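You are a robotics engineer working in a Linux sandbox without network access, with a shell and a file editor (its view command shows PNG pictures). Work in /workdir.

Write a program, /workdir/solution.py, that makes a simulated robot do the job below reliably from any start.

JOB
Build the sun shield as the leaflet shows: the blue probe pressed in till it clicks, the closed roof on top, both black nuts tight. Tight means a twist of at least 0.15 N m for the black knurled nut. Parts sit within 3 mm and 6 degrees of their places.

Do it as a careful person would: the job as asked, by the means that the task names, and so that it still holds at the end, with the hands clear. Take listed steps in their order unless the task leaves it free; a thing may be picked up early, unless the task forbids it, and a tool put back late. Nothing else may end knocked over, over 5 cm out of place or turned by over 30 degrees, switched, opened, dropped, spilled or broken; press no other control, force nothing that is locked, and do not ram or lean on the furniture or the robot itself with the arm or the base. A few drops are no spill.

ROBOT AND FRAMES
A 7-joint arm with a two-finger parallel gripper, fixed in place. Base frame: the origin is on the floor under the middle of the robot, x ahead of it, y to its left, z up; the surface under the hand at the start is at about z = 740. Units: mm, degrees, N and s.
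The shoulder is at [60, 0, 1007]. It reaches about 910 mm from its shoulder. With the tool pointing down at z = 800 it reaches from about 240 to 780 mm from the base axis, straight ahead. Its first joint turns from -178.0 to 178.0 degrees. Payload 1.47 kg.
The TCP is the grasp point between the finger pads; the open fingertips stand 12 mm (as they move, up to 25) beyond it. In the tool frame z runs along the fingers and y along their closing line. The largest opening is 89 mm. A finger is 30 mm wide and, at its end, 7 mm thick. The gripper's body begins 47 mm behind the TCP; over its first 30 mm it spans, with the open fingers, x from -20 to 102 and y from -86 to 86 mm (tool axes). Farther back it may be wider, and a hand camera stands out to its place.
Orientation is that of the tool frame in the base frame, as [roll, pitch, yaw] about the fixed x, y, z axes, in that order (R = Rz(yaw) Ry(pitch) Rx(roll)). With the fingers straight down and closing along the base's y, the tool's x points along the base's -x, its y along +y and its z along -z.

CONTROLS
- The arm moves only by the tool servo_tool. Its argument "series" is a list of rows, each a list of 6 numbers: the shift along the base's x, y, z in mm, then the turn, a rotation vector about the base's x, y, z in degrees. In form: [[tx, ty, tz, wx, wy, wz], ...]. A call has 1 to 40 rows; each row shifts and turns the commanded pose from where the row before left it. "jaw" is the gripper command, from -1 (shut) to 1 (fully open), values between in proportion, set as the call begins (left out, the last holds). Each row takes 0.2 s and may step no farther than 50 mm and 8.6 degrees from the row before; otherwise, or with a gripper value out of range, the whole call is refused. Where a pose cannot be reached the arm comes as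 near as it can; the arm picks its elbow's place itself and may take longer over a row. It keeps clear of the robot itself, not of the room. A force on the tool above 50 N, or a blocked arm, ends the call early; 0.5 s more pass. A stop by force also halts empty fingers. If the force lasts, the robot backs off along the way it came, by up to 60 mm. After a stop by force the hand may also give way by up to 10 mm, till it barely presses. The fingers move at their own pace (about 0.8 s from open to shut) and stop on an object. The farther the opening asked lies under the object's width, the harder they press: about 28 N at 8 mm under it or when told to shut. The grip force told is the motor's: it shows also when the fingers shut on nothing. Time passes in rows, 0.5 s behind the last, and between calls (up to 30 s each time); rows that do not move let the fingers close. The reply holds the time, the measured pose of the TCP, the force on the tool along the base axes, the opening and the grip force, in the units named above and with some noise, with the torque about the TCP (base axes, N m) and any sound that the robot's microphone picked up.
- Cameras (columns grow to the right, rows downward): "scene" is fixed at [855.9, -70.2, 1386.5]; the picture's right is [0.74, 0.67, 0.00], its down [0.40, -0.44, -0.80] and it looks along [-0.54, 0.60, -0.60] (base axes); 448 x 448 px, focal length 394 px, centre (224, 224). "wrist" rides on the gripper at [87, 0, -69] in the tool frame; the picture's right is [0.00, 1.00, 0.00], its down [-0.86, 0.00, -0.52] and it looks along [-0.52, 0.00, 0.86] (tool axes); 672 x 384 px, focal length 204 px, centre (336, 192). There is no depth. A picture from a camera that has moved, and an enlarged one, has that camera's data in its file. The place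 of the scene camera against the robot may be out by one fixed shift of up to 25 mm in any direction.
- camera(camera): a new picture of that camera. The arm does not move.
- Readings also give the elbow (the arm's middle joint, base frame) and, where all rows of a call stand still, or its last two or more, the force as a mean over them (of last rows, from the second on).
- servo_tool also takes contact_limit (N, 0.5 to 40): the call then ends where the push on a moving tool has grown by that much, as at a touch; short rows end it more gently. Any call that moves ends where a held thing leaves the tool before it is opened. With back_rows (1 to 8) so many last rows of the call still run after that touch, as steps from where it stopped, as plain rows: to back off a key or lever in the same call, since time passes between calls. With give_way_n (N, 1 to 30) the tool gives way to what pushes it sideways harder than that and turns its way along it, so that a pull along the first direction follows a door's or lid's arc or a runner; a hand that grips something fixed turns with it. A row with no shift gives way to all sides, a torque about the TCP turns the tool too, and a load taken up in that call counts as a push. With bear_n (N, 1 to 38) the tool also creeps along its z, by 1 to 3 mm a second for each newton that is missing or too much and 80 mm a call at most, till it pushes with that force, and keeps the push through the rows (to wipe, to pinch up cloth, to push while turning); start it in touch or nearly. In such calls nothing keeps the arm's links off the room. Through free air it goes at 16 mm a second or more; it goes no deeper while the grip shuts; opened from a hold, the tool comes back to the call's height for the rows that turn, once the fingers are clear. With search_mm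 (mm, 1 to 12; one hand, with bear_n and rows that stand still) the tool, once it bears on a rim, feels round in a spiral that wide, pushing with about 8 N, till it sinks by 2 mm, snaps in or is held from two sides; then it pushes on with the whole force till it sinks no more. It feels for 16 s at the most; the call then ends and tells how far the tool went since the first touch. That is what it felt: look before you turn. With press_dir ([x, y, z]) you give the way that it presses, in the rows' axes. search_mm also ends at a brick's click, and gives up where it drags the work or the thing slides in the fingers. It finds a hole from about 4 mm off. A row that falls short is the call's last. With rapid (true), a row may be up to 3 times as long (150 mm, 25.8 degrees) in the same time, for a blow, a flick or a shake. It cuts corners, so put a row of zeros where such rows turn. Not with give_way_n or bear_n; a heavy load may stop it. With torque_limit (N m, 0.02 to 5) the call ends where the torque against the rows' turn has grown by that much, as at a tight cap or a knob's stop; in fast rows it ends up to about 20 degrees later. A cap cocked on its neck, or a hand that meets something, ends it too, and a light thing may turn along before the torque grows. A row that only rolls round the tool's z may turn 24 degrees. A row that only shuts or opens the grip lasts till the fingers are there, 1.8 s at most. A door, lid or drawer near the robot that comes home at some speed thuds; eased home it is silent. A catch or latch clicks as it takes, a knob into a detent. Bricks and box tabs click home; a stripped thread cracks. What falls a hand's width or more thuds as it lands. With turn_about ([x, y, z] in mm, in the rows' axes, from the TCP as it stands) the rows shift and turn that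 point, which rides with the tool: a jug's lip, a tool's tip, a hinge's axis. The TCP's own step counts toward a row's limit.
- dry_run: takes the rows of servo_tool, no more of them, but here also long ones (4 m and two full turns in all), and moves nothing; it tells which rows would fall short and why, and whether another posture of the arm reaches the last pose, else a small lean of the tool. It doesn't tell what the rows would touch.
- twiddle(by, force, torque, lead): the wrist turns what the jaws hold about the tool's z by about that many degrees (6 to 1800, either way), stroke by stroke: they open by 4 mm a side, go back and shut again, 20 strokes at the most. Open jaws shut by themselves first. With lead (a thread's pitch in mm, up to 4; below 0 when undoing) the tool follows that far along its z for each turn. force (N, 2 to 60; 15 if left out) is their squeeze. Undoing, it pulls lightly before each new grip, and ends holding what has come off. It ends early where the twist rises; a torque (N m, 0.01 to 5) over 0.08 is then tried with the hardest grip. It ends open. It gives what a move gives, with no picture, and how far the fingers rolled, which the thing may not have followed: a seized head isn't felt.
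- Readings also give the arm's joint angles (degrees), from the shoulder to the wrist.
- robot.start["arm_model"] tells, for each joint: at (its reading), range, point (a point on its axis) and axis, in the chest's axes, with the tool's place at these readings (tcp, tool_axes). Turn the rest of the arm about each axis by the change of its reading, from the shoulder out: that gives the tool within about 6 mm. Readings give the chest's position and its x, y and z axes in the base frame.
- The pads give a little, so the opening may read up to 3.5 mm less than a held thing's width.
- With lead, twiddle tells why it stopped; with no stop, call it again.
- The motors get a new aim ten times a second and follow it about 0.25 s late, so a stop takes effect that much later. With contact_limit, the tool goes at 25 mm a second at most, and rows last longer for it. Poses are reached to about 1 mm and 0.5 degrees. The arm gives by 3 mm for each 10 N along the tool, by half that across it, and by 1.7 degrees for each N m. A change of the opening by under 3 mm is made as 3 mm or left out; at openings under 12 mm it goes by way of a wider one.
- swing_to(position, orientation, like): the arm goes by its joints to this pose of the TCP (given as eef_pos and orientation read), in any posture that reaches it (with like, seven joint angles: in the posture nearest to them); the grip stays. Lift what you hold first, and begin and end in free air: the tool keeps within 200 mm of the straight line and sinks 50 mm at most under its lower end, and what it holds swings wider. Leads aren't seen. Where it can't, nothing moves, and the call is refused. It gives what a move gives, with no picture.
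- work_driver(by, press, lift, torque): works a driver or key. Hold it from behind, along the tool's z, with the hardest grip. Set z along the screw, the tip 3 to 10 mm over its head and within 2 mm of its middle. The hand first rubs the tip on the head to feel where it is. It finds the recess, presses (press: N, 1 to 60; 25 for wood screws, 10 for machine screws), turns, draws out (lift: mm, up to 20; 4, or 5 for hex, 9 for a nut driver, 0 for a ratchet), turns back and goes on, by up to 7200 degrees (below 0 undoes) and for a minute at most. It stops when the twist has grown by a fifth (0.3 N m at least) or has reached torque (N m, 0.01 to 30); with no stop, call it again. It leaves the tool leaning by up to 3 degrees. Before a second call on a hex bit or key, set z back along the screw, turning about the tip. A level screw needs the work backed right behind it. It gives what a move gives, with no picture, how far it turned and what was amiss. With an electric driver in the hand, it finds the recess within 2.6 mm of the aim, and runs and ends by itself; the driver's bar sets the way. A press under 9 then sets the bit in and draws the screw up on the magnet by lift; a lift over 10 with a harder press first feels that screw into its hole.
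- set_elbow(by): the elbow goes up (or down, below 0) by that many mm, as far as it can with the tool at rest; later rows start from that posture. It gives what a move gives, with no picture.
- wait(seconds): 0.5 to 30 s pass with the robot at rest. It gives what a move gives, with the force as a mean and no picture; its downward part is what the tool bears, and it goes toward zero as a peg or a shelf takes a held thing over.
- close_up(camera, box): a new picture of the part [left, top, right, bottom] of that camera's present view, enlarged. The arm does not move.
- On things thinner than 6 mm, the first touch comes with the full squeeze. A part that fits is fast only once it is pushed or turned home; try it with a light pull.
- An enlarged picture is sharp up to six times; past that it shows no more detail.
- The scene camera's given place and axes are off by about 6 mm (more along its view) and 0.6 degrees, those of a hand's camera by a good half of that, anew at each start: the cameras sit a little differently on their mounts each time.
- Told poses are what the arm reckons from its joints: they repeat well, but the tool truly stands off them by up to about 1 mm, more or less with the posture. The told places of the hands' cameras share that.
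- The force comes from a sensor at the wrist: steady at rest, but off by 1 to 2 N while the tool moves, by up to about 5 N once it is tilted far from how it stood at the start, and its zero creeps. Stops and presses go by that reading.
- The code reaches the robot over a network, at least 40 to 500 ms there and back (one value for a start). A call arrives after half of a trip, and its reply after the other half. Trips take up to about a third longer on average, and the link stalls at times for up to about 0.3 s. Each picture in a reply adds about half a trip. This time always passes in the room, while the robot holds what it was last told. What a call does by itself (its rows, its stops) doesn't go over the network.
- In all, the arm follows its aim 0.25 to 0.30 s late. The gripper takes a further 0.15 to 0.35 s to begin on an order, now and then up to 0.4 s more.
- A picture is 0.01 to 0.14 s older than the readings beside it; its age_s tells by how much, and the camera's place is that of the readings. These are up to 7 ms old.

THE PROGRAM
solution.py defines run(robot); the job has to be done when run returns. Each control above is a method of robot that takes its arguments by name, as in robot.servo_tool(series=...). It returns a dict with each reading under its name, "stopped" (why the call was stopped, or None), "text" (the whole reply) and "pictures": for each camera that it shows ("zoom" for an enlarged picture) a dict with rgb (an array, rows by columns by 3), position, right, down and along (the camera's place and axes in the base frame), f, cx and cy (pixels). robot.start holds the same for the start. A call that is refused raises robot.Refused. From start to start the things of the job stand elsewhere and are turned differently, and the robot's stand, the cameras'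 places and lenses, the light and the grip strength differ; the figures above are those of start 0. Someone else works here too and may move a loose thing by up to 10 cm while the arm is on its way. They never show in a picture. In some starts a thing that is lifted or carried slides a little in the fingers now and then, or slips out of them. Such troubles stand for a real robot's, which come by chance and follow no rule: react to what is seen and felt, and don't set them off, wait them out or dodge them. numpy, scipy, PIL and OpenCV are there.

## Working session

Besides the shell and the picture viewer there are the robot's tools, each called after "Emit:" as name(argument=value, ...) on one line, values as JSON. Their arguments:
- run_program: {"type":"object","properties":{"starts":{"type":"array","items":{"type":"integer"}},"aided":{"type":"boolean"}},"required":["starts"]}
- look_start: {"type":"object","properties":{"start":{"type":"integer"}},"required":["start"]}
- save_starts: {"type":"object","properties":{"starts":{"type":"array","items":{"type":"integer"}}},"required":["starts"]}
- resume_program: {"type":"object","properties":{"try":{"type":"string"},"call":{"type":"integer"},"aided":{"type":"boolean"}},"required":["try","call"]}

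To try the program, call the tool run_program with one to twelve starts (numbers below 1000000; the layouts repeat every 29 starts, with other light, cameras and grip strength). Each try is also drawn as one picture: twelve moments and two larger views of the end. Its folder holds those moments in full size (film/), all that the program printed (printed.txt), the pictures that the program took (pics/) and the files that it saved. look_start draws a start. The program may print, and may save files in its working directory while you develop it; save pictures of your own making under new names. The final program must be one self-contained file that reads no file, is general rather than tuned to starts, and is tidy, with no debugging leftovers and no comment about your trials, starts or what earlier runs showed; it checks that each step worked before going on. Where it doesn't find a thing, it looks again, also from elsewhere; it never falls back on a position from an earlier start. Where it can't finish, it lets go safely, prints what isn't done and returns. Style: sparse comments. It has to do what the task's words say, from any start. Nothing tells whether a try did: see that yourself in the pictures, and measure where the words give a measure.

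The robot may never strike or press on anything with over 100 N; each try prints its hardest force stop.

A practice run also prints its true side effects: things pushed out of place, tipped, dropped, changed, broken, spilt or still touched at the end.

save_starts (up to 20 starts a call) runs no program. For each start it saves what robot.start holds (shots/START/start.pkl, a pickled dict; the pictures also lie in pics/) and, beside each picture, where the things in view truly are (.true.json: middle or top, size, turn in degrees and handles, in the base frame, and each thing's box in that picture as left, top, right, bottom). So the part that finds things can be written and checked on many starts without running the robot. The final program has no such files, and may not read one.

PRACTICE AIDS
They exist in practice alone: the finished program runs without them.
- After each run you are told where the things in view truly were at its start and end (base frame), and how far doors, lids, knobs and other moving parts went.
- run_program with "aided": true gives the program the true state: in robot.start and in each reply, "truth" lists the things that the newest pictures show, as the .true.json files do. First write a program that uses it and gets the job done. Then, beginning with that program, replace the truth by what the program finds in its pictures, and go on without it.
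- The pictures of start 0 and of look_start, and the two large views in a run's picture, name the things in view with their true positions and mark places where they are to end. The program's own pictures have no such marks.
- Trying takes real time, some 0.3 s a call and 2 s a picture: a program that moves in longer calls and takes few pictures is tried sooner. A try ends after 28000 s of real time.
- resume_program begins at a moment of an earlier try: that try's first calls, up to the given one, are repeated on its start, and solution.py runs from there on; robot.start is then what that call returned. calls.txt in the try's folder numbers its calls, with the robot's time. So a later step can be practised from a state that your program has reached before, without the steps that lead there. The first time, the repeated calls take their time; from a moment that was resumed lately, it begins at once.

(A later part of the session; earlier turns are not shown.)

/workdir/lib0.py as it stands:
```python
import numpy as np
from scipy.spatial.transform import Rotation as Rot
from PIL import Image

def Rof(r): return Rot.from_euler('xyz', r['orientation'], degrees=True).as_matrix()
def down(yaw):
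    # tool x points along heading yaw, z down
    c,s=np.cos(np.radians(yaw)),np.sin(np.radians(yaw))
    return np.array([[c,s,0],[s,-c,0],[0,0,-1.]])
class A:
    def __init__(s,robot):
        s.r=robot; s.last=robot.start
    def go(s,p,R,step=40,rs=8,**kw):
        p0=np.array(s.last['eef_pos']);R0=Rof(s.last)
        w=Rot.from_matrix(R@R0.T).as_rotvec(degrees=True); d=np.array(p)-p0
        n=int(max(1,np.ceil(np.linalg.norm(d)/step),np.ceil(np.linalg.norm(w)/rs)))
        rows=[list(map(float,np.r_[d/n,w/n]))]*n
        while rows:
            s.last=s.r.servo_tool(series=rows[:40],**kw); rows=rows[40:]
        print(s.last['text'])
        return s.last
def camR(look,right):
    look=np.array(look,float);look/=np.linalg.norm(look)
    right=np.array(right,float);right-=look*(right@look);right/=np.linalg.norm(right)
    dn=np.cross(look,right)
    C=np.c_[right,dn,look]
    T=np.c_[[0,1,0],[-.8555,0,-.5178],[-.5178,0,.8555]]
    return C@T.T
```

View /workdir/runs/002_start11/film.png

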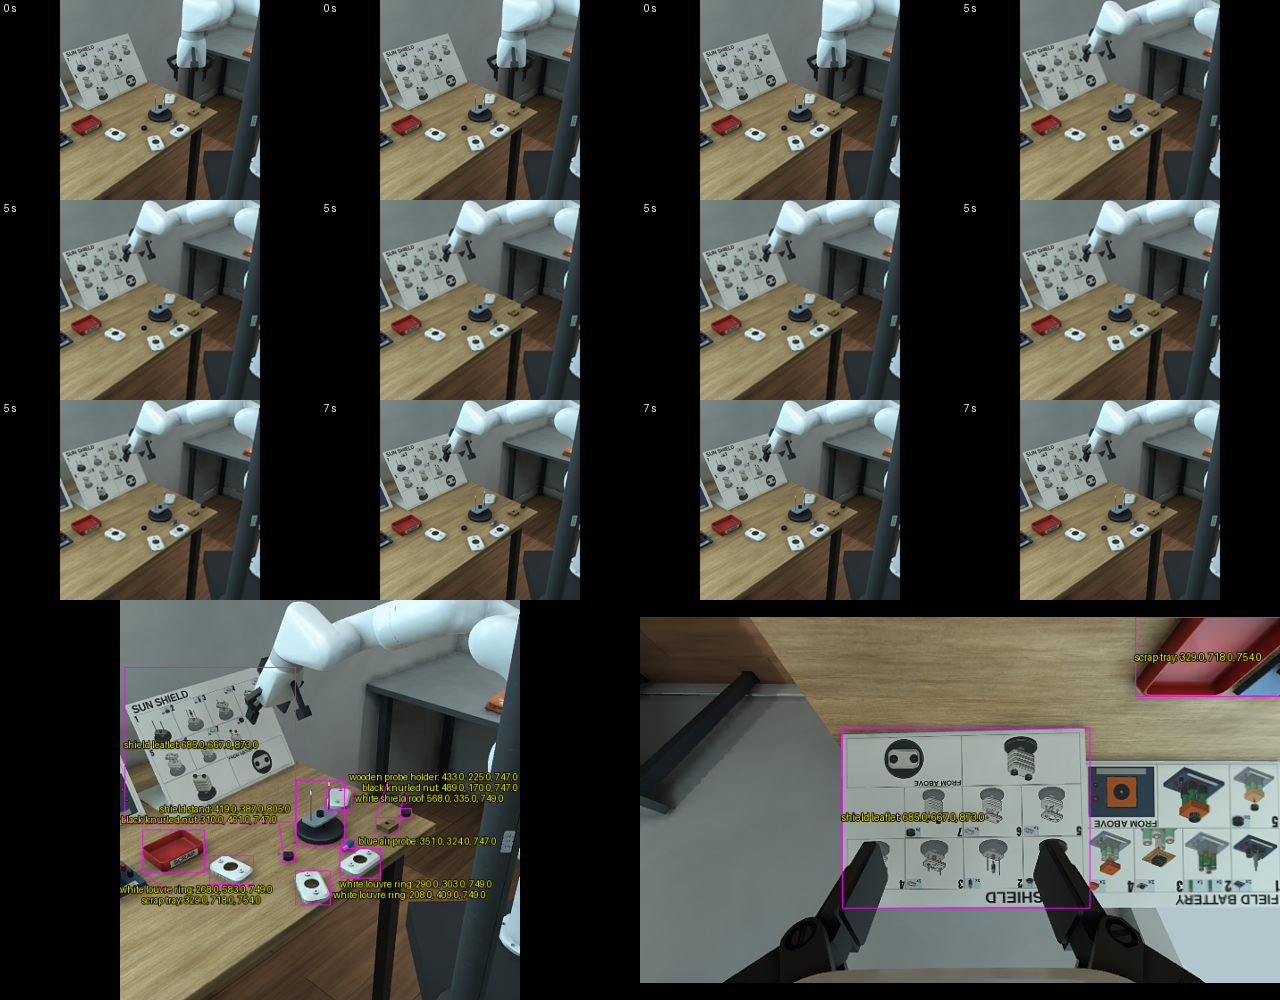

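```bash
cd /workdir; cat > mont.py <<'EOF'
import sys
from PIL import Image, ImageDraw
def mont(files,out,cols=2,rot=0,scale=1):
    ims=[Image.open(f).convert('RGB').rotate(rot) for f in files]
    ims=[i.resize((int(i.width*scale),int(i.height*scale)),Image.LANCZOS) for i in ims]
    w=max(i.width for i in ims);h=max(i.height for i in ims)
    W=Image.new('RGB',(w*cols,h*((len(ims)+cols-1)//cols)))
    for k,(i,f) in enumerate(zip(ims,files)):
        ImageDraw.Draw(i).text((3,3),f.split('/')[-1],fill=(255,0,255))
        W.paste(i,((k%cols)*w,(k//cols)*h))
    W.save(out)
if __name__=='__main__':
    mont(sys.argv[5:],sys.argv[1],int(sys.argv[2]),int(sys.argv[3]),float(sys.argv[4]))
EOF
python3 mont.py pics/a.png 2 0 1.6 runs/002_start11/pics/00[1235]_zoom.png; python3 mont.py pics/b.png 1 180 2 runs/002_start11/pics/012_zoom.png
```

```text
(no output)
```

View /workdir/pics/a.png

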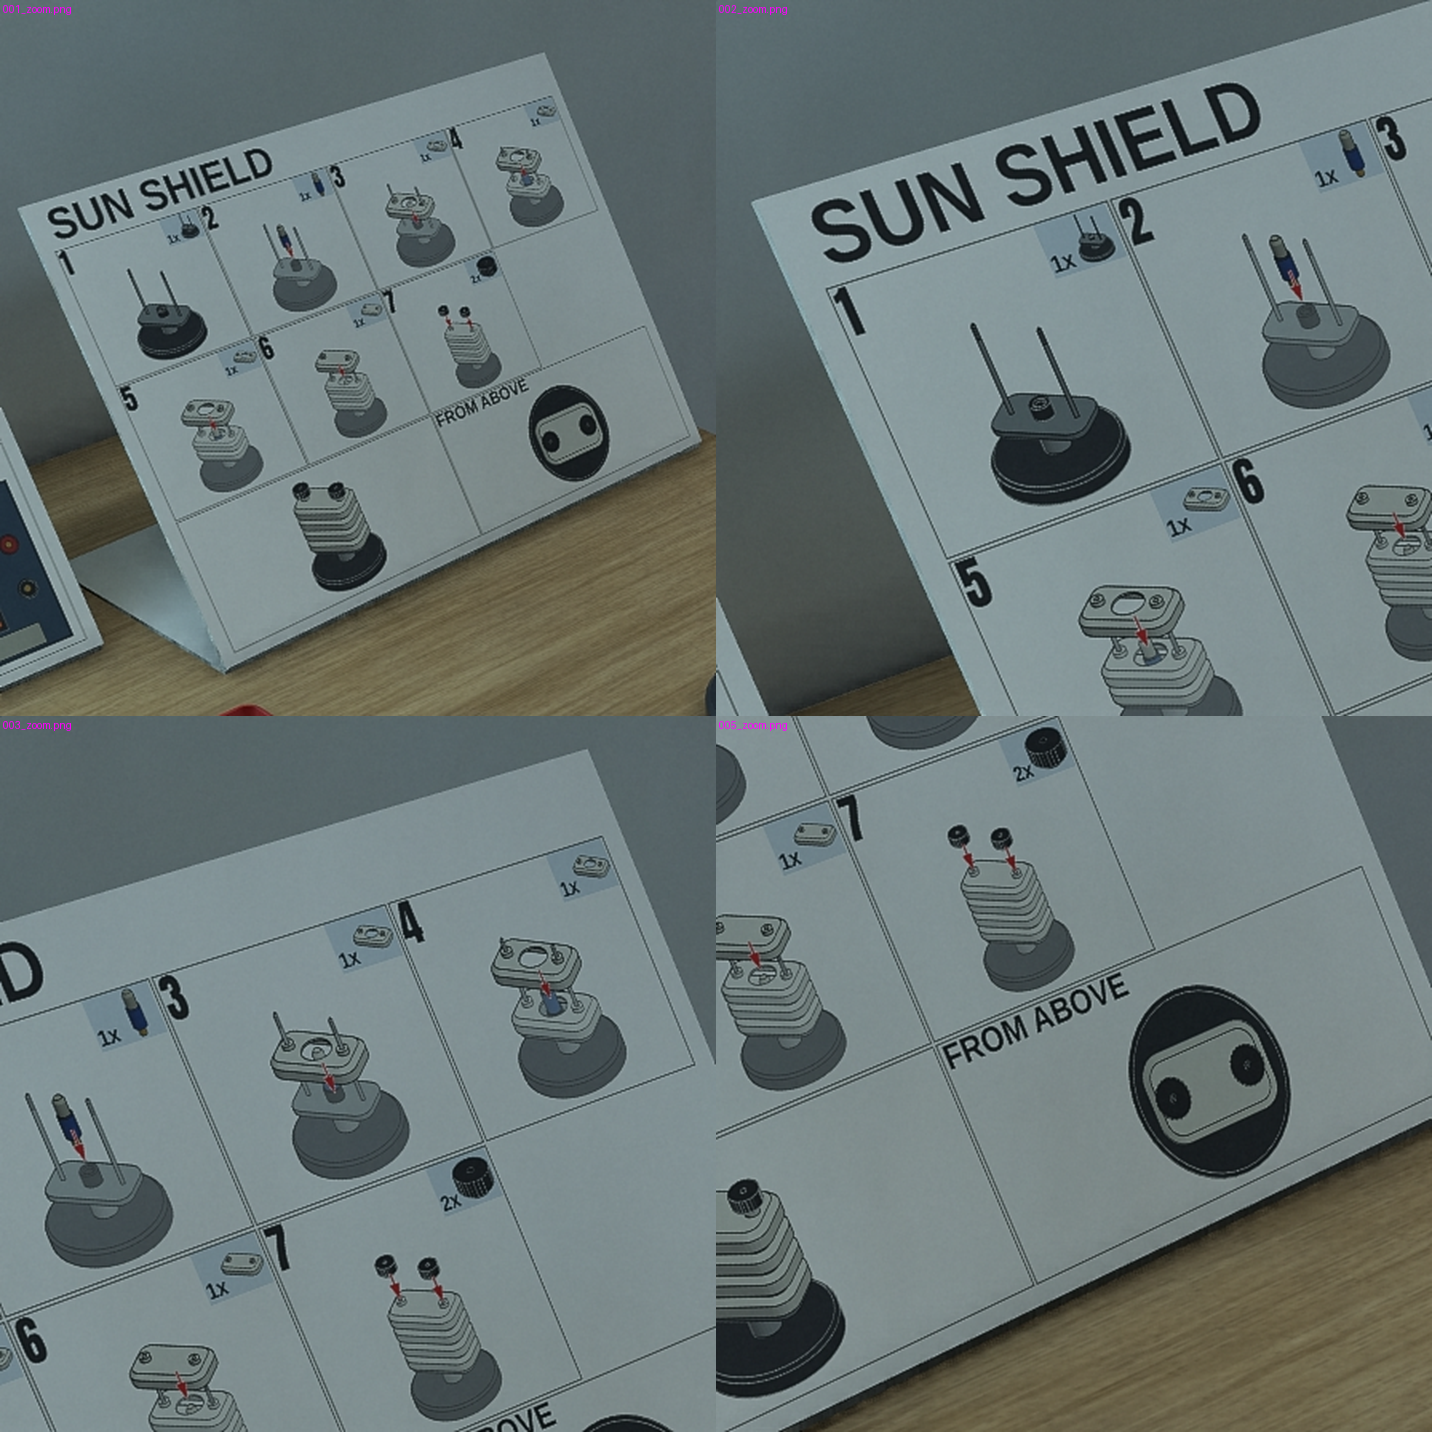

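View /workdir/pics/b.png

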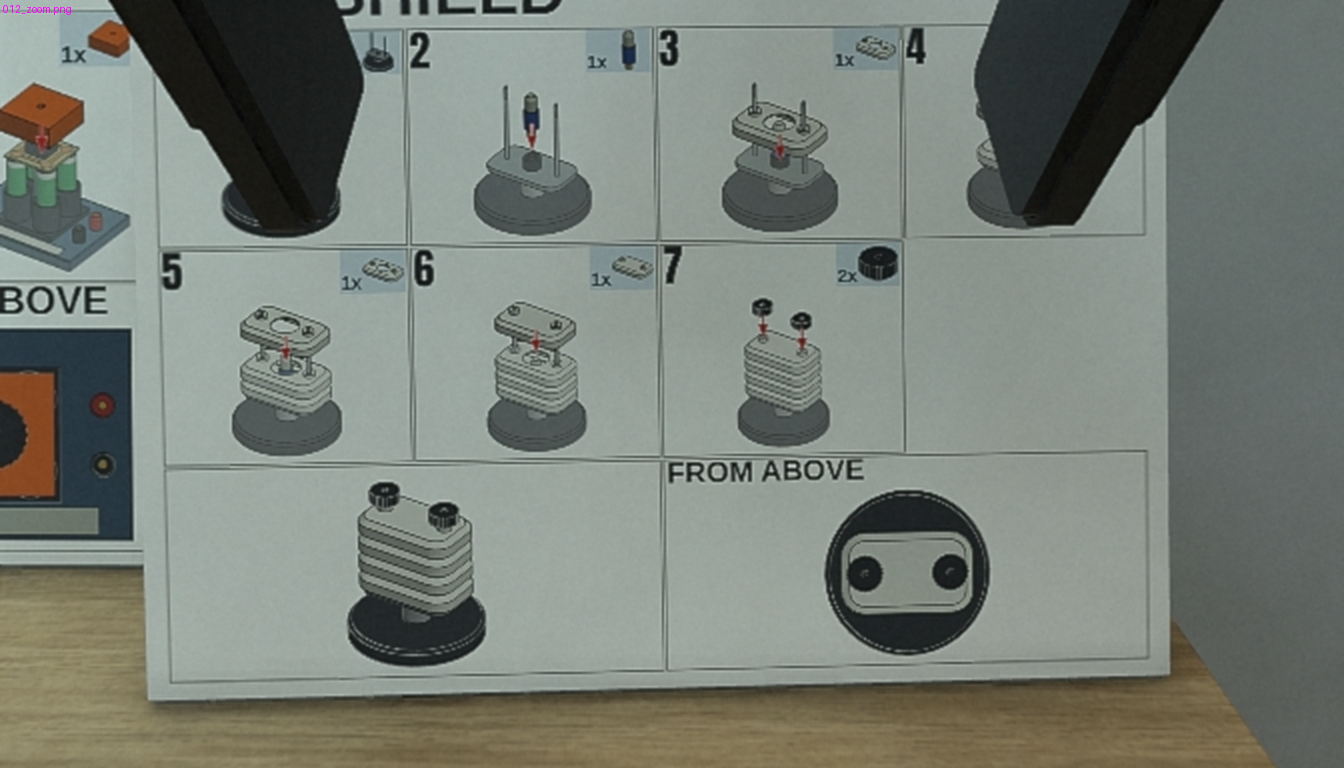

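```bash
cd /workdir; cat >> lib0.py <<'EOF'
def proj(c,p):
    d=np.array(p,float)-c['position']; z=d@c['along']
    return np.array([c['cx']+c['f']*(d@c['right'])/z, c['cy']+c['f']*(d@c['down'])/z])
def zoom(robot,c,p,k=6):
    u=proj(c,p); w,h=672/k,384/k
    l=min(max(u[0]-w/2,0),672-w);t=min(max(u[1]-h/2,0),384-h)
    return robot.close_up(camera='wrist',box=[float(l),float(t),float(l+w),float(t+h)])
def campose(cpos,look,right):
    R=camR(look,right)
    return np.array(cpos)-R@np.array([87,0,-69.]),R
EOF
cat lib0.py > solution.py; cat >> solution.py <<'EOF'
def run(robot):
    a=A(robot)
    print(robot.start['truth'])
    def view(tcp,R,pts):
        a.go(tcp,R)
        r=robot.camera(camera='wrist'); c=r['pictures']['wrist']
        for p,k in pts: zoom(robot,c,p,k)
        return r
    R=down(180)
    r=view([419+60,387,920],R,[([419,387,790],4),([419,387,795],6),([440,366,870],6),([398,408,870],6)])
    print(r['truth'])
    view([419+90,387-30,920],R,[([419,387,790],6)])
    view([433+80,225,920],R,[])
    view([433+80,225,800],R,[([433,225,750],3),([489,170,750],4)])
    view([351+40,324-40,900],R,[])
    view([351+10,324-50,800],R,[([351,324,747],4),([290,303,750],2)])
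    view([351+10,324-50,900],R,[])
    view([290+60,303,900],R,[([290,303,750],3)])
    view([568+40,335,930],R,[])
    view([568+60,335,810],R,[([568,335,750],2)])
    view([568+60,335,900],R,[([419,387,800],3),([419,387,860],4)])
EOF
```

```text
(no output)
```

Emit:
run_program(starts=[11], aided=true)

```text
start 11: the program ran to its end; ended at 25 s after 35 calls; force stops 0; side effects: none; picture: runs/003_start11/film.png
truly, at the start (base frame, mm): white louvre ring middle [290.0, 303.0, 749.0], turned 135.0 degrees; white louvre ring middle [268.0, 583.0, 749.0], turned 54.0 degrees; white louvre ring middle [208.0, 409.0, 749.0], turned 16.0 degrees; white shield roof middle [568.0, 335.0, 749.0], turned -11.0 degrees; blue air probe middle [351.0, 324.0, 747.0], turned 147.0 degrees; black knurled nut middle [489.0, 170.0, 747.0], turned 172.0 degrees; black knurled nut middle [310.0, 461.0, 747.0], turned -66.0 degrees; shield stand middle [419.0, 387.0, 805.0], turned -45.0 degrees; wooden probe holder middle [433.0, 225.0, 747.0], turned -45.0 degrees
truly, at the end (base frame, mm): white louvre ring middle [290.0, 303.0, 749.0], turned 135.0 degrees; white louvre ring middle [268.0, 583.0, 749.0], turned 54.0 degrees; white louvre ring middle [208.0, 409.0, 749.0], turned 16.0 degrees; white shield roof middle [568.0, 335.0, 749.0], turned -11.0 degrees; blue air probe middle [351.0, 324.0, 747.0], turned 147.0 degrees; black knurled nut middle [498.0, 237.0, 747.0], turned 174.0 degrees; black knurled nut middle [310.0, 461.0, 747.0], turned -66.0 degrees; shield stand middle [419.0, 387.0, 805.0], turned -45.0 degrees; wooden probe holder middle [433.0, 225.0, 747.0], turned -45.0 degrees; shield leaflet middle [685.0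, 667.0, 873.0], turned -43.0 degrees

t: 14.2
eef_pos: [361.1, 274.6, 800.5]
orientation: [-180.0, 0.0, 179.9]
ft_force: [0.2, 0.2, -0.2]
wrist_torque: [-0.01, 0.0, -0.01]
grip_width: 88.8
finger_force: 0.1
joint angles: [48.5, 5.7, -6.0, 141.6, 1.1, 32.8, -138.3]
elbow: [117.8, 56.9, 1293.1]
joints allow a turn about the tool's z of: [320.0, -30.0]
chest position: [0.2, -0.1, 1007.0]
chest axes: [[1.0, 0.0, 0.0], [0.0, 1.0, 0.0], [0.0, 0.0, 1.0]]
t: 16.4
eef_pos: [360.6, 273.3, 899.7]
orientation: [-180.0, 0.0, 179.9]
ft_force: [0.0, -0.1, -0.4]
wrist_torque: [0.01, -0.01, -0.01]
grip_width: 88.8
finger_force: 0.1
joint angles: [47.7, -7.0, -5.3, 136.4, -0.8, 50.5, -137.0]
elbow: [74.0, 9.1, 1303.9]
joints allow a turn about the tool's z of: [310.0, -40.0]
chest position: [0.2, -0.1, 1007.0]
chest axes: [[1.0, 0.0, 0.0], [0.0, 1.0, 0.0], [0.0, 0.0, 1.0]]
t: 17.6
eef_pos: [350.1, 303.3, 899.6]
orientation: [-179.9, 0.0, -179.5]
ft_force: [0.1, -0.1, -0.4]
wrist_torque: [0.02, 0.0, -0.01]
grip_width: 88.8
finger_force: 0.0
joint angles: [49.3, -4.4, -3.0, 133.6, -0.3, 50.8, -133.9]
elbow: [81.0, 21.2, 1303.1]
joints allow a turn about the tool's z of: [310.0, -40.0]
chest position: [0.2, -0.1, 1007.0]
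chest axes: [[1.0, 0.0, 0.0], [0.0, 1.0, 0.0], [0.0, 0.0, 1.0]]
t: 20.2
eef_pos: [607.7, 335.3, 929.9]
orientation: [179.8, 0.0, 179.9]
ft_force: [0.1, -0.7, 0.0]
wrist_torque: [0.08, 0.01, -0.02]
grip_width: 88.8
finger_force: 0.1
joint angles: [38.5, 36.9, -10.6, 71.9, 6.9, 71.8, -152.1]
elbow: [236.1, 127.9, 1210.0]
joints allow a turn about the tool's z of: [350.0, -30.0]
chest position: [0.2, -0.1, 1007.0]
chest axes: [[1.0, 0.0, 0.0], [0.0, 1.0, 0.0001], [0.0, -0.0001, 1.0]]
t: 22.1
eef_pos: [628.8, 334.2, 809.4]
orientation: [180.0, 0.1, 179.9]
ft_force: [0.0, 0.0, -0.2]
wrist_torque: [-0.01, -0.01, 0.0]
grip_width: 88.8
finger_force: 0.1
joint angles: [37.5, 47.6, -10.4, 74.2, 8.8, 58.9, -154.0]
elbow: [265.2, 145.0, 1166.9]
joints allow a turn about the tool's z of: [350.0, -40.0]
chest position: [0.2, -0.1, 1007.0]
chest axes: [[1.0, 0.0, 0.0], [0.0, 1.0, 0.0], [0.0, 0.0, 1.0]]
t: 23.9
eef_pos: [627.1, 335.1, 900.7]
orientation: [179.9, 0.2, 179.9]
ft_force: [-0.3, 0.2, 0.2]
wrist_torque: [-0.02, -0.05, -0.01]
grip_width: 88.8
finger_force: 0.1
joint angles: [36.8, 41.8, -9.7, 68.5, 6.8, 70.0, -152.7]
elbow: [253.0, 133.2, 1190.9]
joints allow a turn about the tool's z of: [350.0, -30.0]
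chest position: [0.2, -0.1, 1007.0]
chest axes: [[1.0, 0.0, 0.0], [0.0, 1.0, 0.0], [0.0, 0.0, 1.0]]
```

```bash
cd /workdir; ls runs/003_start11/pics/*.png | tr '\n' ' '; head -c 2500 runs/003_start11/printed.txt; python3 mont.py pics/a.png 3 0 1 runs/003_start11/pics/*_zoom.png; python3 mont.py pics/b.png 3 0 1 runs/003_start11/pics/*_wrist.png
```

```text
runs/003_start11/pics/000_scene.png runs/003_start11/pics/000_wrist.png runs/003_start11/pics/002_wrist.png runs/003_start11/pics/003_zoom.png runs/003_start11/pics/004_zoom.png runs/003_start11/pics/005_zoom.png runs/003_start11/pics/006_zoom.png runs/003_start11/pics/009_wrist.png runs/003_start11/pics/010_zoom.png runs/003_start11/pics/012_wrist.png runs/003_start11/pics/014_wrist.png runs/003_start11/pics/015_zoom.png runs/003_start11/pics/016_zoom.png runs/003_start11/pics/019_wrist.png runs/003_start11/pics/021_wrist.png runs/003_start11/pics/022_zoom.png runs/003_start11/pics/023_zoom.png runs/003_start11/pics/025_wrist.png runs/003_start11/pics/027_wrist.png runs/003_start11/pics/029_zoom.png runs/003_start11/pics/031_wrist.png runs/003_start11/pics/033_wrist.png runs/003_start11/pics/034_zoom.png runs/003_start11/pics/037_wrist.png runs/003_start11/pics/038_zoom.png runs/003_start11/pics/039_zoom.png [{'name': 'white louvre ring', 'centre': [290.0, 303.0, 749.0], 'size': [92.0, 56.0, 18.0], 'yaw': 135.0, 'tilt': 0, 'foot_top_z': [740.0, 758.0]}, {'name': 'white louvre ring', 'centre': [268.0, 583.0, 749.0], 'size': [92.0, 56.0, 18.0], 'yaw': 54.0, 'tilt': 0, 'foot_top_z': [740.0, 758.0]}, {'name': 'white louvre ring', 'centre': [208.0, 409.0, 749.0], 'size': [92.0, 56.0, 18.0], 'yaw': 16.0, 'tilt': 0, 'foot_top_z': [740.0, 758.0]}, {'name': 'white shield roof', 'centre': [568.0, 335.0, 749.0], 'size': [92.0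, 56.0, 18.0], 'yaw': -11.0, 'tilt': 0, 'foot_top_z': [740.0, 758.0]}, {'name': 'blue air probe', 'centre': [351.0, 324.0, 747.0], 'size': [15.0, 15.0, 47.0], 'yaw': 147.0, 'tilt': 90, 'foot_top_z': [740.0, 755.0]}, {'name': 'black knurled nut', 'centre': [489.0, 170.0, 747.0], 'size': [23.0, 23.0, 14.0], 'yaw': 172.0, 'tilt': 0, 'foot_top_z': [740.0, 754.0]}, {'name': 'black knurled nut', 'centre': [310.0, 461.0, 747.0], 'size': [23.0, 23.0, 14.0], 'yaw': -66.0, 'tilt': 0, 'foot_top_z': [740.0, 754.0]}, {'name': 'shield stand', 'centre': [419.0, 387.0, 805.0], 'size': [116.0, 116.0, 130.0], 'yaw': -45.0, 'tilt': 0, 'foot_top_z': [740.0, 870.0]}, {'name': 'wooden probe holder', 'centre': [433.0, 225.0, 747.0], 'size': [40.0, 40.0, 15.0], 'yaw': -45.0, 'tilt': 0, 'foot_top_z': [740.0, 755.0]}]
t: 3.0
eef_pos: [479.0, 387.2, 920.8]
orientation: [-180.0, 0.0, 180.0]
ft_force: [0.0, 0.1, -0.2]
wrist_torque: [-0.01, -0.01, -0.01]
grip_width: 88.8
finger_force: 0.0
joint angles: [49.4, 21.6, -7.8, 96.6, 3.2, 62.0, -139.4]
elbow: [166.9, 114.0, 1260.1]
joints allow a turn about the tool's z of: [340.0, -40.0]
chest position: [0.2, -0.1, 1007.0]
chest axes: [[1.0, 0.0, 0.0], [0.0, 1.0, 0.0], [0.0, 0.0, 1.0]]
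[{'name': 'white louvre ring', 'centre': [290.0, 303.0, 749.0], 'size': [92.0, 56.0, 18.0], 'yaw': 135.0, 'tilt': 0, 'foot_top_z': [740.0, 758.0]}, {'name': 'white louvre ring', 'centre': [268.0, 583.0, 749.0], 'size': [92.0, 56.0, 18.0], 'yaw': 54.0, 'tilt': 0, 'foot_top_z': [740.0, 758.0]}, {'name': 'white louvre ring', 'centre': [208.0, 409.0, 749.0], 'size': [92.0, 56.0, 18.0], 'yaw': 16.0, 'tilt': 0, 'foot_top_z': [740.0, 758.0]}, {'name': 'white shield roof', 'centre': [568.0, 335.0, 749.0], 'size': [92.0, 56.0, 18.0], 'yaw': -11.0, 'tilt': 0, 'foot_top_z': [740.0, 758.0]}, {'name': 'blue air probe', 'centre': [351.0, 324.0, 747.0], 'size': [15.0, 15.0, 47.0], 'yaw': 147.0, 'tilt': 90, 'foot_top_z': [740.0, 755.0]}, {'name': 'black knurled nut', 'c
```

View /workdir/pics/a.png

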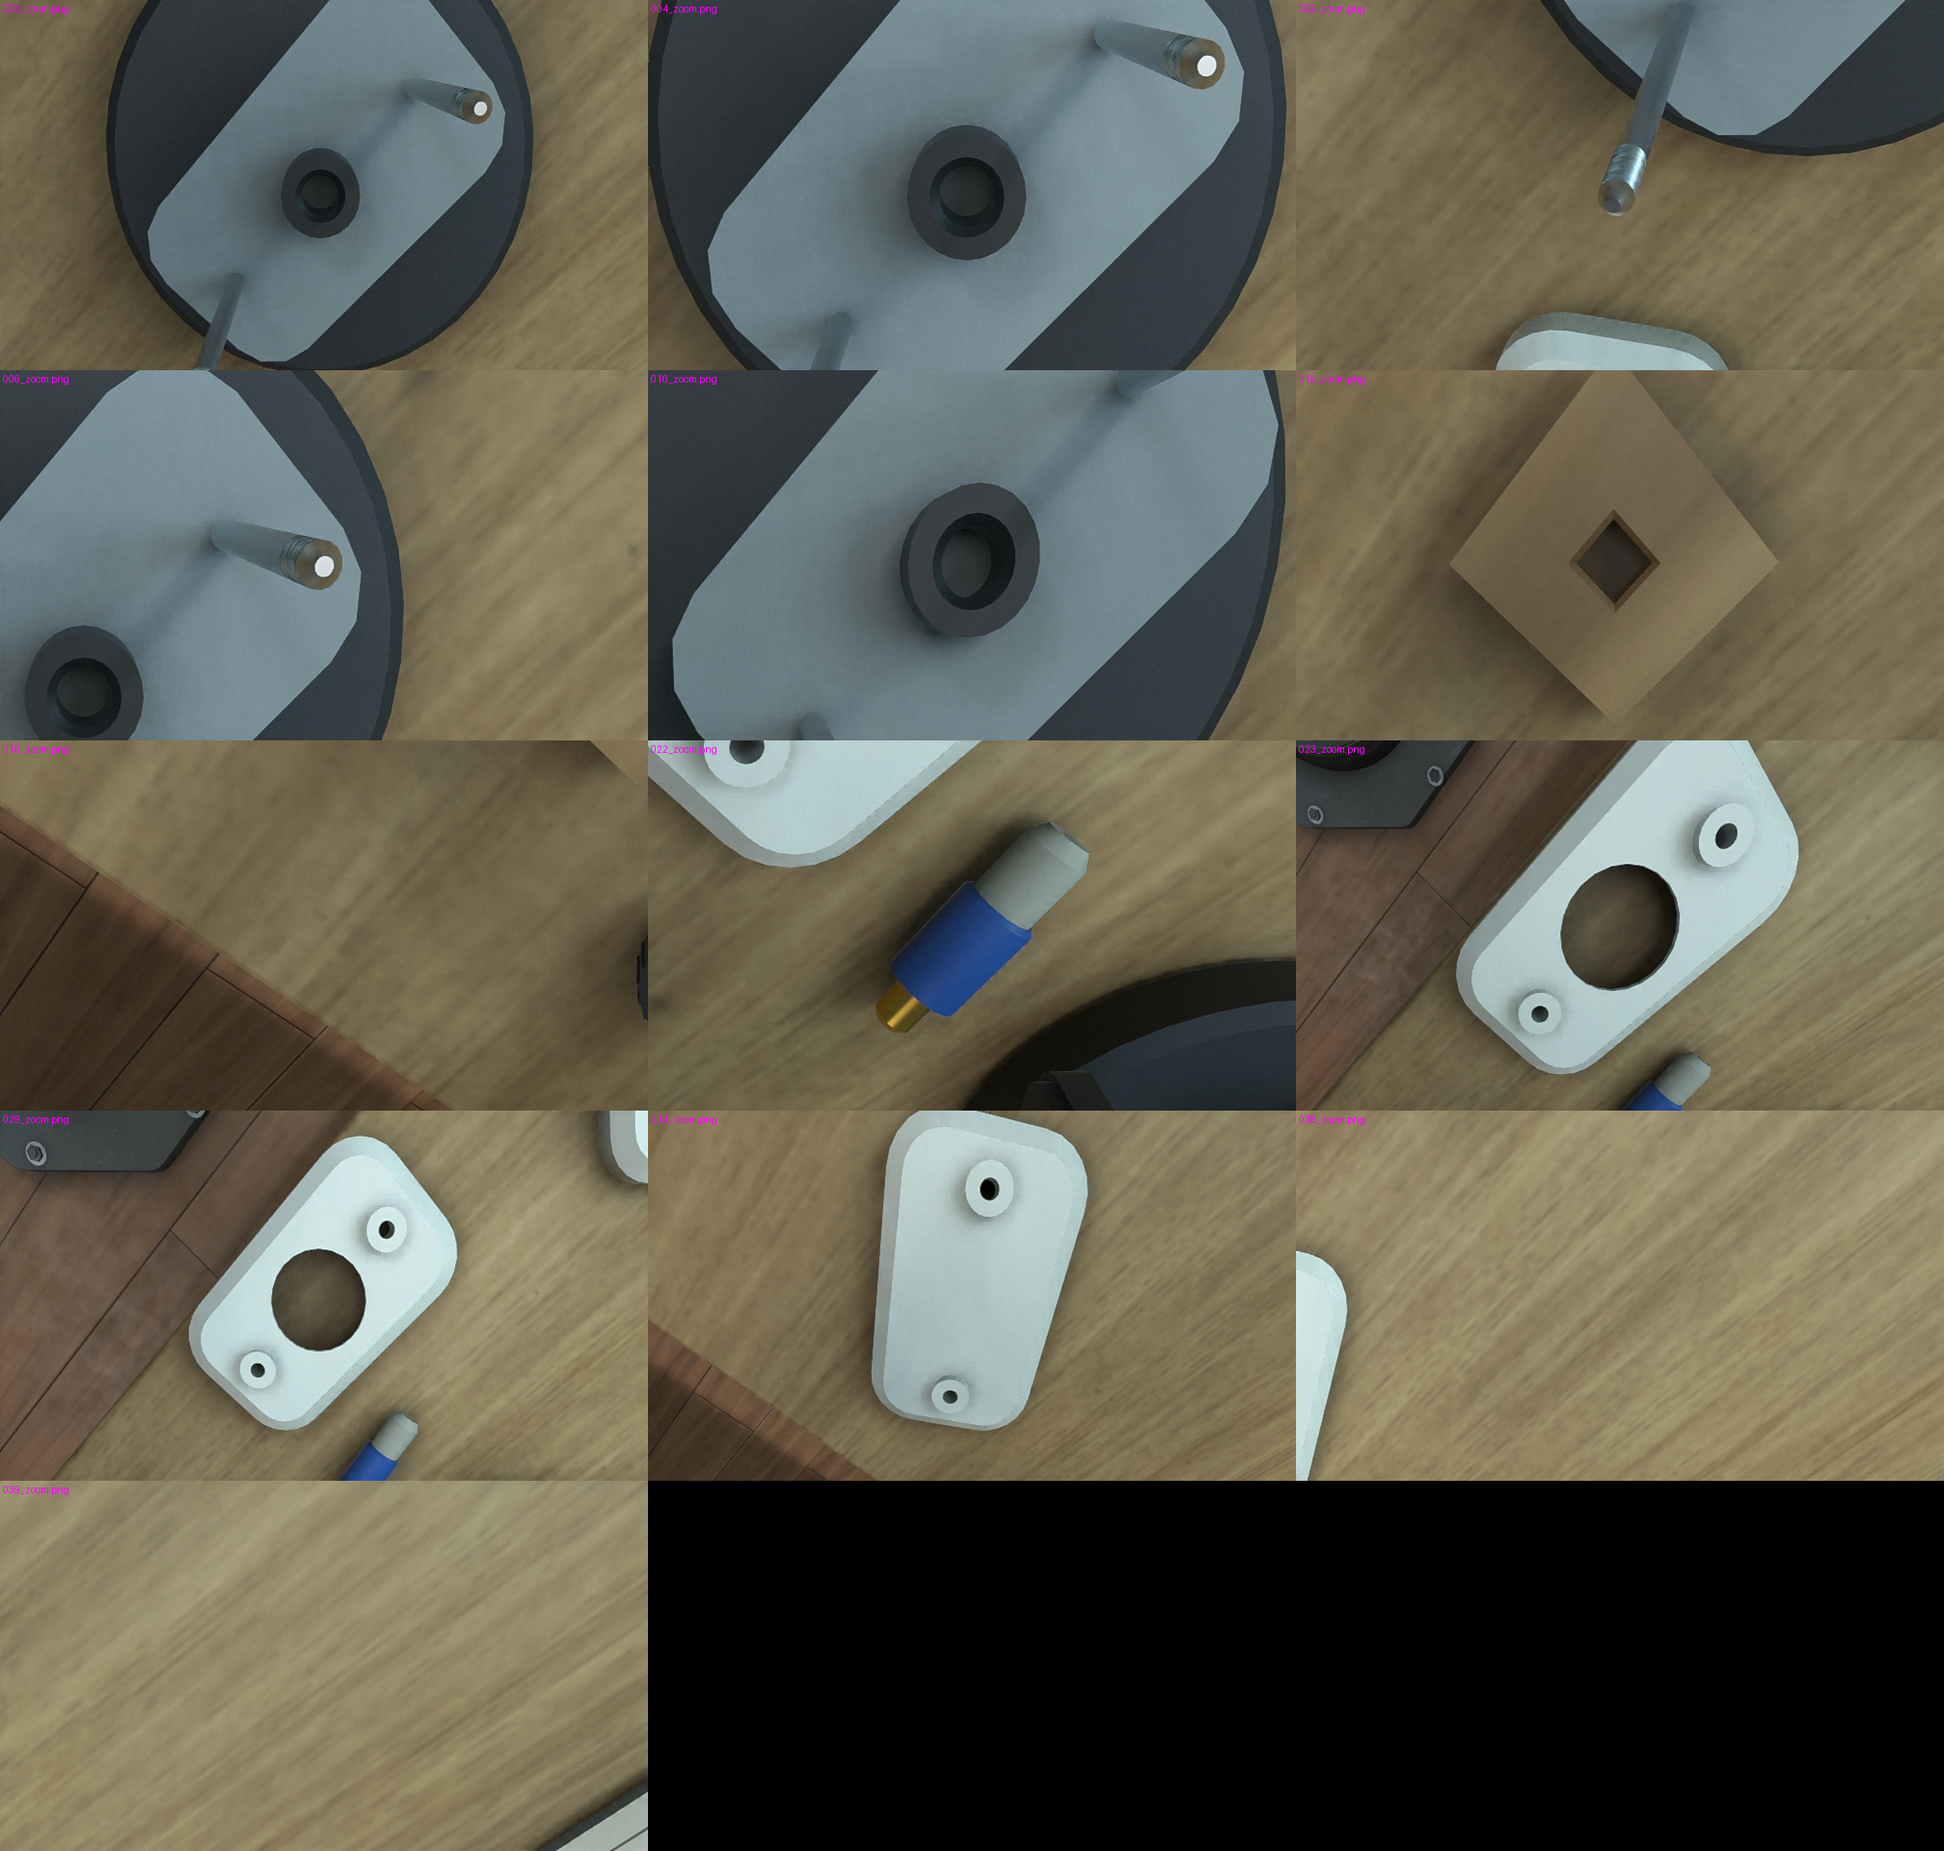

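View /workdir/pics/b.png

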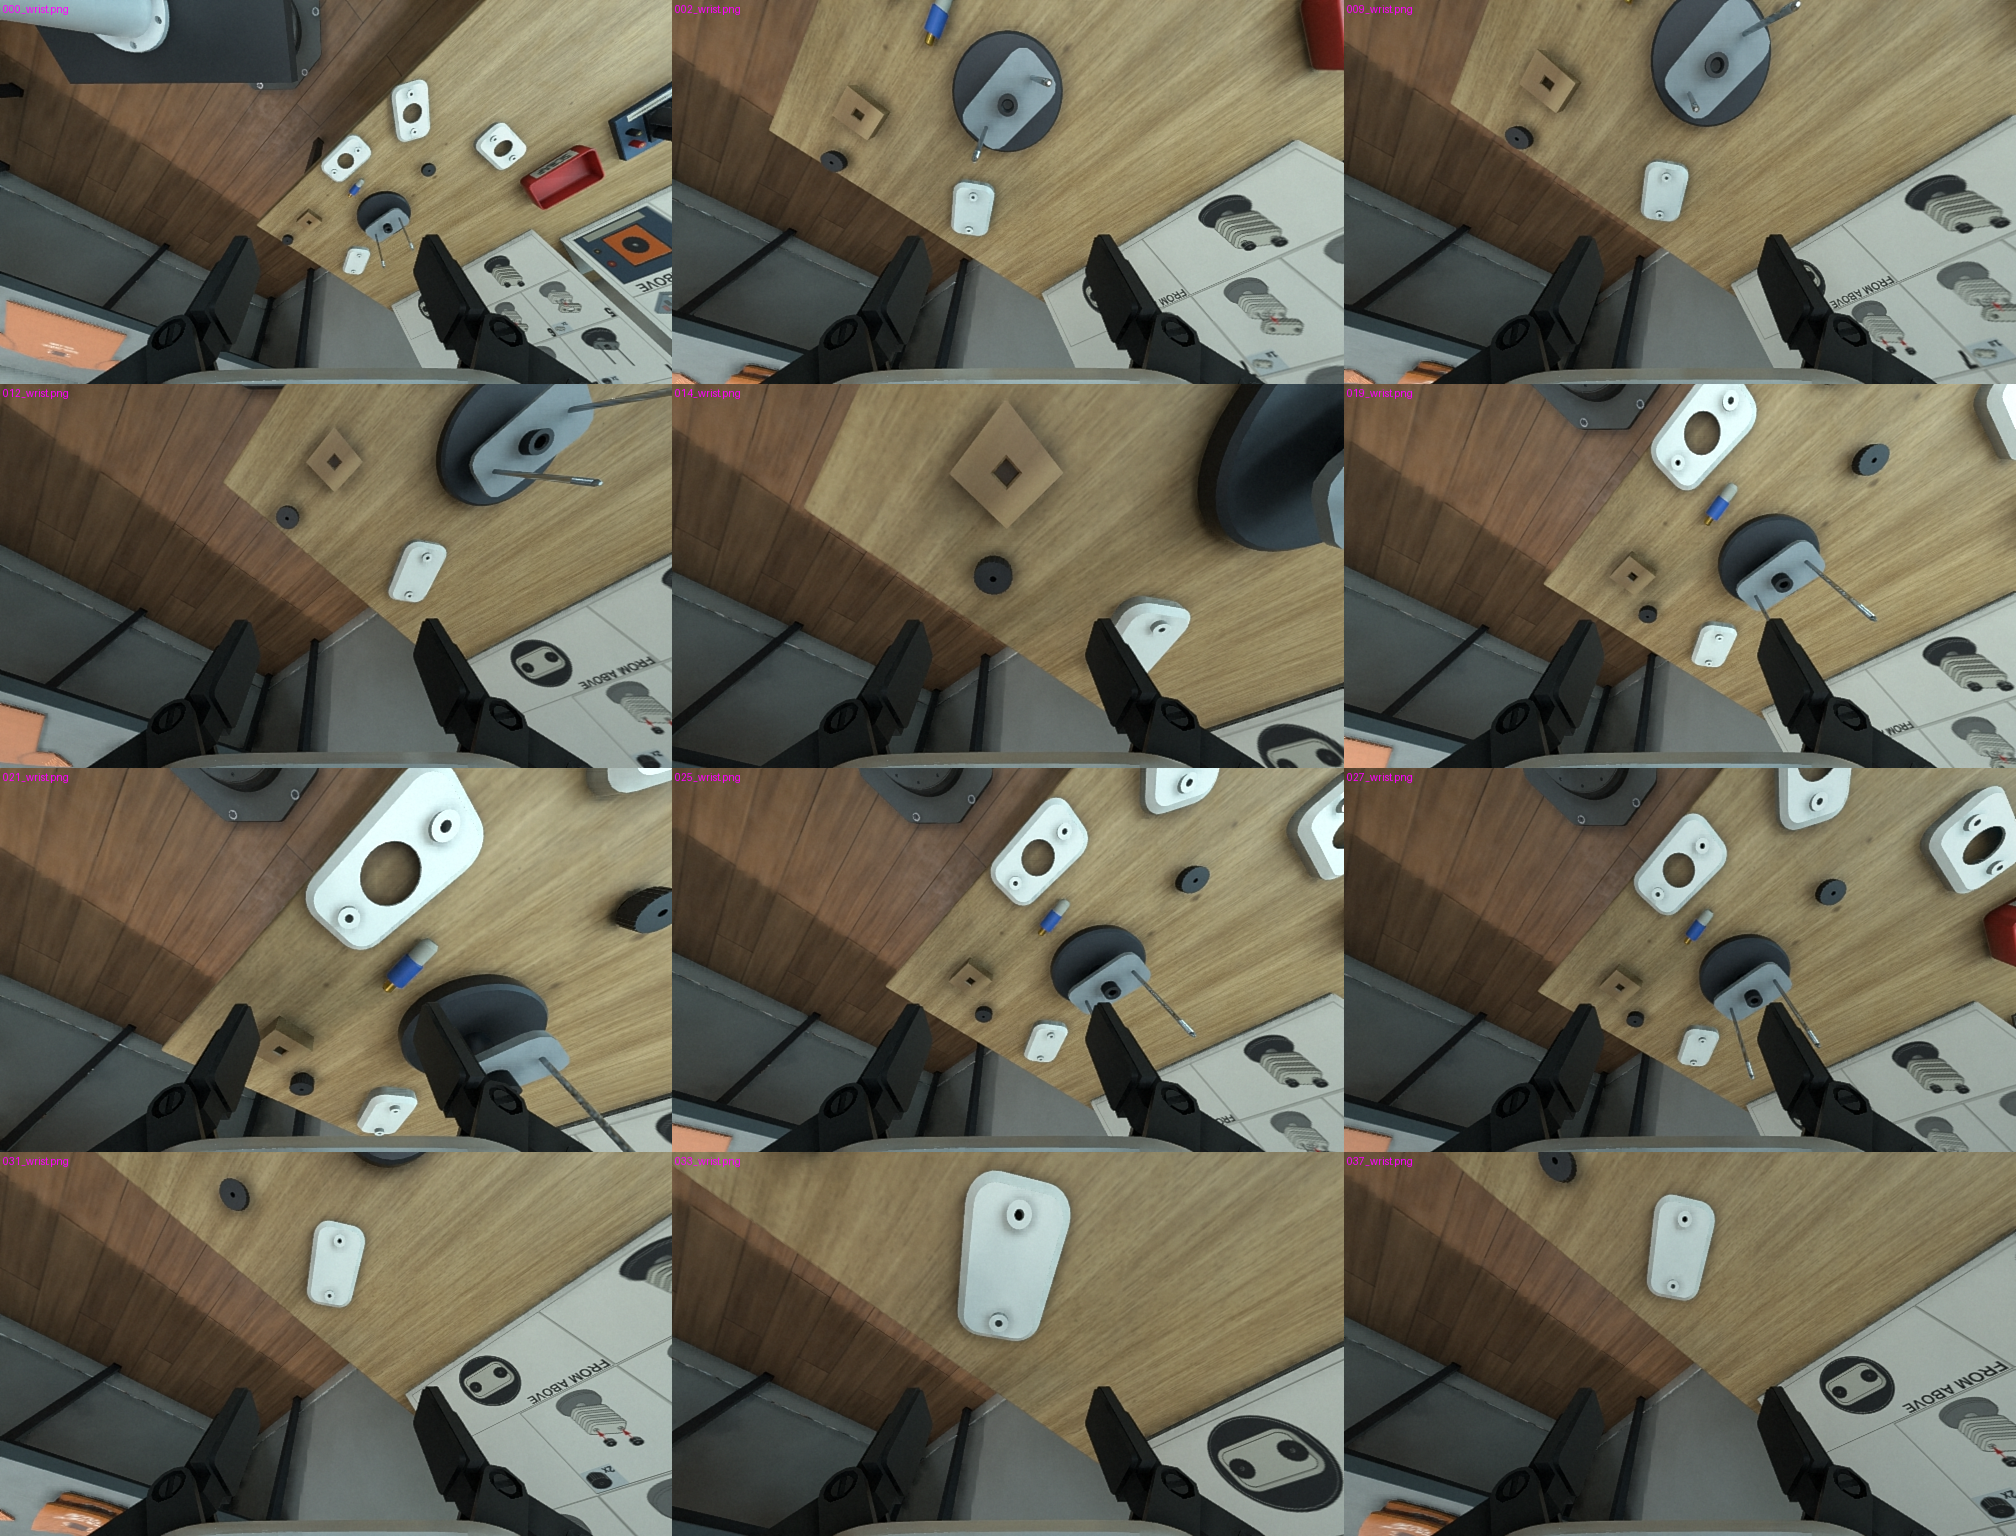

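```bash
cd /workdir; cat lib0.py > solution.py; cat >> solution.py <<'EOF'
import pickle
def run(robot):
    a=A(robot)
    sc=robot.start['pictures']['scene']
    log=[]
    def shot(tag):
        r=robot.servo_tool(series=[[0]*6]*2); a.last=r
        p=np.array(r['eef_pos'])+Rof(r)@np.array([20,0,-90])
        u=proj(sc,p); d=np.linalg.norm(p-sc['position']); h=sc['f']*170/d
        z=robot.close_up(camera='scene',box=[float(u[0]-h),float(u[1]-h),float(u[0]+h),float(u[1]+h)])
        log.append((tag,r['eef_pos'],r['orientation'],r['grip_width'],z['pictures']['zoom']))
    P=np.array([400,380,960.])
    v=P+[0,0,90]-sc['position']; v/=np.linalg.norm(v)
    z=np.array([0,0,-1.]); z-=v*(z@v); z/=np.linalg.norm(z)
    y=np.cross(z,v)
    Rf=np.c_[-v,-y,z]
    print(Rf,np.linalg.det(Rf))
    a.go(P,down(150))
    a.go(P,Rf); shot('front open')
    a.last=robot.servo_tool(series=[[0]*6]*5,jaw=0.3); shot('front 58')
    a.last=robot.servo_tool(series=[[0]*6]*5,jaw=-0.65); shot('front 15')
    a.go(P,Rf@Rot.from_euler('z',90,degrees=True).as_matrix()); shot('side 15')
    a.last=robot.servo_tool(series=[[0]*6]*5,jaw=1); shot('side open')
    pickle.dump(log,open('grip.pkl','wb'))
    a.go(P,down(45))
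    for row in [[0]*6]*3+[[.3,0,0,0,0,0]]*4+[[-.3,0,0,0,0,0]]*4+[[0,1,0,0,0,.2]]*3+[[0,-1,0,0,0,-.2]]*3+[[0,0,-20,0,0,0]]*3+[[0]*6]*2+[[0,0,20,0,0,0]]*3:
        r=robot.servo_tool(series=[row]); print(row,r['t'],r['eef_pos'],r['orientation'],r['ft_force'])
    r=robot.wait(seconds=1); print(r['text']); print(r.keys())
    print(robot.dry_run(series=[[300,0,0,0,0,0],[300,0,0,0,0,0]]))
    print(robot.dry_run(series=[[30,0,0,0,0,0],[30,0,0,0,0,0]]))
    print([x for x in dir(robot) if not x.startswith('_')])
EOF
```

```text
(no output)
```

Emit:
run_program(starts=[7])

```text
start 7: the program ran to its end; ended at 46 s after 45 calls; force stops 0; side effects: none; picture: runs/004_start7/film.png
truly, at the start (base frame, mm): white louvre ring middle [489.0, 508.0, 749.0], turned 155.0 degrees; white louvre ring middle [192.0, 425.0, 749.0], turned 26.0 degrees; white louvre ring middle [274.0, 515.0, 749.0], turned -50.0 degrees; white shield roof middle [501.0, 363.0, 749.0], turned -40.0 degrees; blue air probe middle [608.0, 403.0, 747.0], turned 8.0 degrees; black knurled nut middle [347.0, 620.0, 747.0], turned 53.0 degrees; black knurled nut middle [524.0, 430.0, 747.0], turned 40.0 degrees; wooden probe holder middle [397.0, 260.0, 747.0], turned -45.0 degrees; shield stand middle [383.0, 423.0, 805.0], turned -45.0 degrees
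truly, at the end (base frame, mm): white louvre ring middle [489.0, 508.0, 749.0], turned 155.0 degrees; white louvre ring middle [192.0, 425.0, 749.0], turned 26.0 degrees; white louvre ring middle [274.0, 515.0, 749.0], turned -50.0 degrees; white shield roof middle [501.0, 363.0, 749.0], turned -40.0 degrees; blue air probe middle [608.0, 403.0, 747.0], turned 8.0 degrees; black knurled nut middle [347.0, 620.0, 747.0], turned 53.0 degrees; black knurled nut middle [524.0, 430.0, 747.0], turned 40.0 degrees; shield stand middle [383.0, 423.0, 805.0], turned -45.0 degrees; wooden probe holder middle [397.0, 260.0, 747.0], turned -45.0 degrees; shield leaflet middle [648.0, 701.0, 873.0], turned -42.0 degrees; scrap tray middle [293.0, 753.0, 754.0], turned -45.0 degrees
.3, 0, 0, 0, 0, 0] 29.7 [401.3, 379.2, 959.7] [180.0, -0.1, 44.8] [-0.2, -0.1, 0.0]
[-0.3, 0, 0, 0, 0, 0] 30.6 [400.2, 379.8, 959.6] [180.0, -0.1, 44.8] [-0.1, 0.1, -0.1]
[-0.3, 0, 0, 0, 0, 0] 31.5 [400.3, 379.7, 959.7] [180.0, -0.1, 44.8] [-0.1, 0.0, 0.1]
[0, 1, 0, 0, 0, 0.2] 32.4 [400.6, 380.8, 959.4] [180.0, -0.1, 44.8] [0.1, 0.0, 0.1]
[0, 1, 0, 0, 0, 0.2] 33.3 [400.2, 382.2, 959.4] [180.0, -0.1, 45.3] [0.1, -0.3, -0.1]
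[0, 1, 0, 0, 0, 0.2] 34.2 [400.3, 382.1, 959.5] [180.0, -0.1, 45.3] [0.0, 0.0, -0.3]
[0, -1, 0, 0, 0, -0.2] 35.1 [400.3, 382.1, 959.5] [180.0, -0.1, 45.3] [0.1, -0.3, -0.3]
[0, -1, 0, 0, 0, -0.2] 36.1 [399.7, 381.2, 959.7] [180.0, -0.1, 45.3] [0.1, 0.1, -0.1]
[0, -1, 0, 0, 0, -0.2] 37.0 [400.3, 379.8, 959.4] [-180.0, -0.1, 44.8] [-0.2, -0.4, -0.2]
[0, 0, -20, 0, 0, 0] 37.9 [400.6, 379.9, 940.5] [-180.0, -0.1, 44.8] [0.1, -0.2, 0.0]
[0, 0, -20, 0, 0, 0] 38.8 [400.7, 379.9, 920.3] [-180.0, -0.1, 44.8] [0.6, 0.0, 0.7]
[0, 0, -20, 0, 0, 0] 39.7 [400.5, 380.2, 899.9] [-180.0, -0.1, 44.8] [0.4, -0.1, -0.2]
[0, 0, 0, 0, 0, 0] 40.6 [400.2, 380.1, 899.9] [-180.0, -0.1, 44.8] [0.3, -0.3, -0.1]
[0, 0, 0, 0, 0, 0] 41.5 [400.3, 380.1, 899.9] [-180.0, -0.1, 44.8] [0.7, -0.2, 0.0]
[0, 0, 20, 0, 0, 0] 42.5 [400.0, 379.1, 919.2] [179.9, -0.1, 44.8] [0.0, -0.2, 0.0]
[0, 0, 20, 0, 0, 0] 43.4 [400.1, 379.4, 939.7] [-180.0, -0.1, 44.8] [-0.3, -0.3, 0.3]
[0, 0, 20, 0, 0, 0] 44.2 [400.1, 378.8, 959.3] [-180.0, -0.1, 44.8] [0.2, -0.2, -0.9]
t: 45.9
eef_pos: [400.3, 379.6, 960.1]
orientation: [-180.0, -0.1, 44.8]
ft_force: [0.0, 0.0, -0.3]
mean force: [-0.04, -0.15, -0.11]
wrist_torque: [0.01, 0.0, -0.01]
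grip_width: 88.8
finger_force: 0.0
joint angles: [64.3, 8.3, -17.1, 108.5, 2.7, 63.5, 1.4]
elbow: [114.1, 76.0, 1290.0]
chest position: [-0.2, -0.1, 1007.1]
chest axes: [[1.0, 0.0, 0.0], [0.0, 1.0, 0.0], [0.0, 0.0, 1.0]]
dict_keys(['stopped', 'text', 't', 'eef_pos', 'orientation', 'ft_force', 'mean force', 'wrist_torque', 'grip_width', 'finger_force', 'joint angles', 'elbow', 'chest position', 'chest axes', 'pictures'])
{'stopped': None, 'text': 'would fall short: row 1, 2 (row 1: the arm is stretched; short by 60.0 mm and 0.0 degrees; no clear posture reaches the last pose from here)', 'would fall short': 'row 1, 2 (row 1: the arm is stretched; short by 60.0 mm and 0.0 degrees; no clear posture reaches the last pose from here)', 'pictures': {}}
{'stopped': None, 'text': 'every row is in reach', 'every row is in reach': '', 'pictures': {}}
['Refused', 'start']
```

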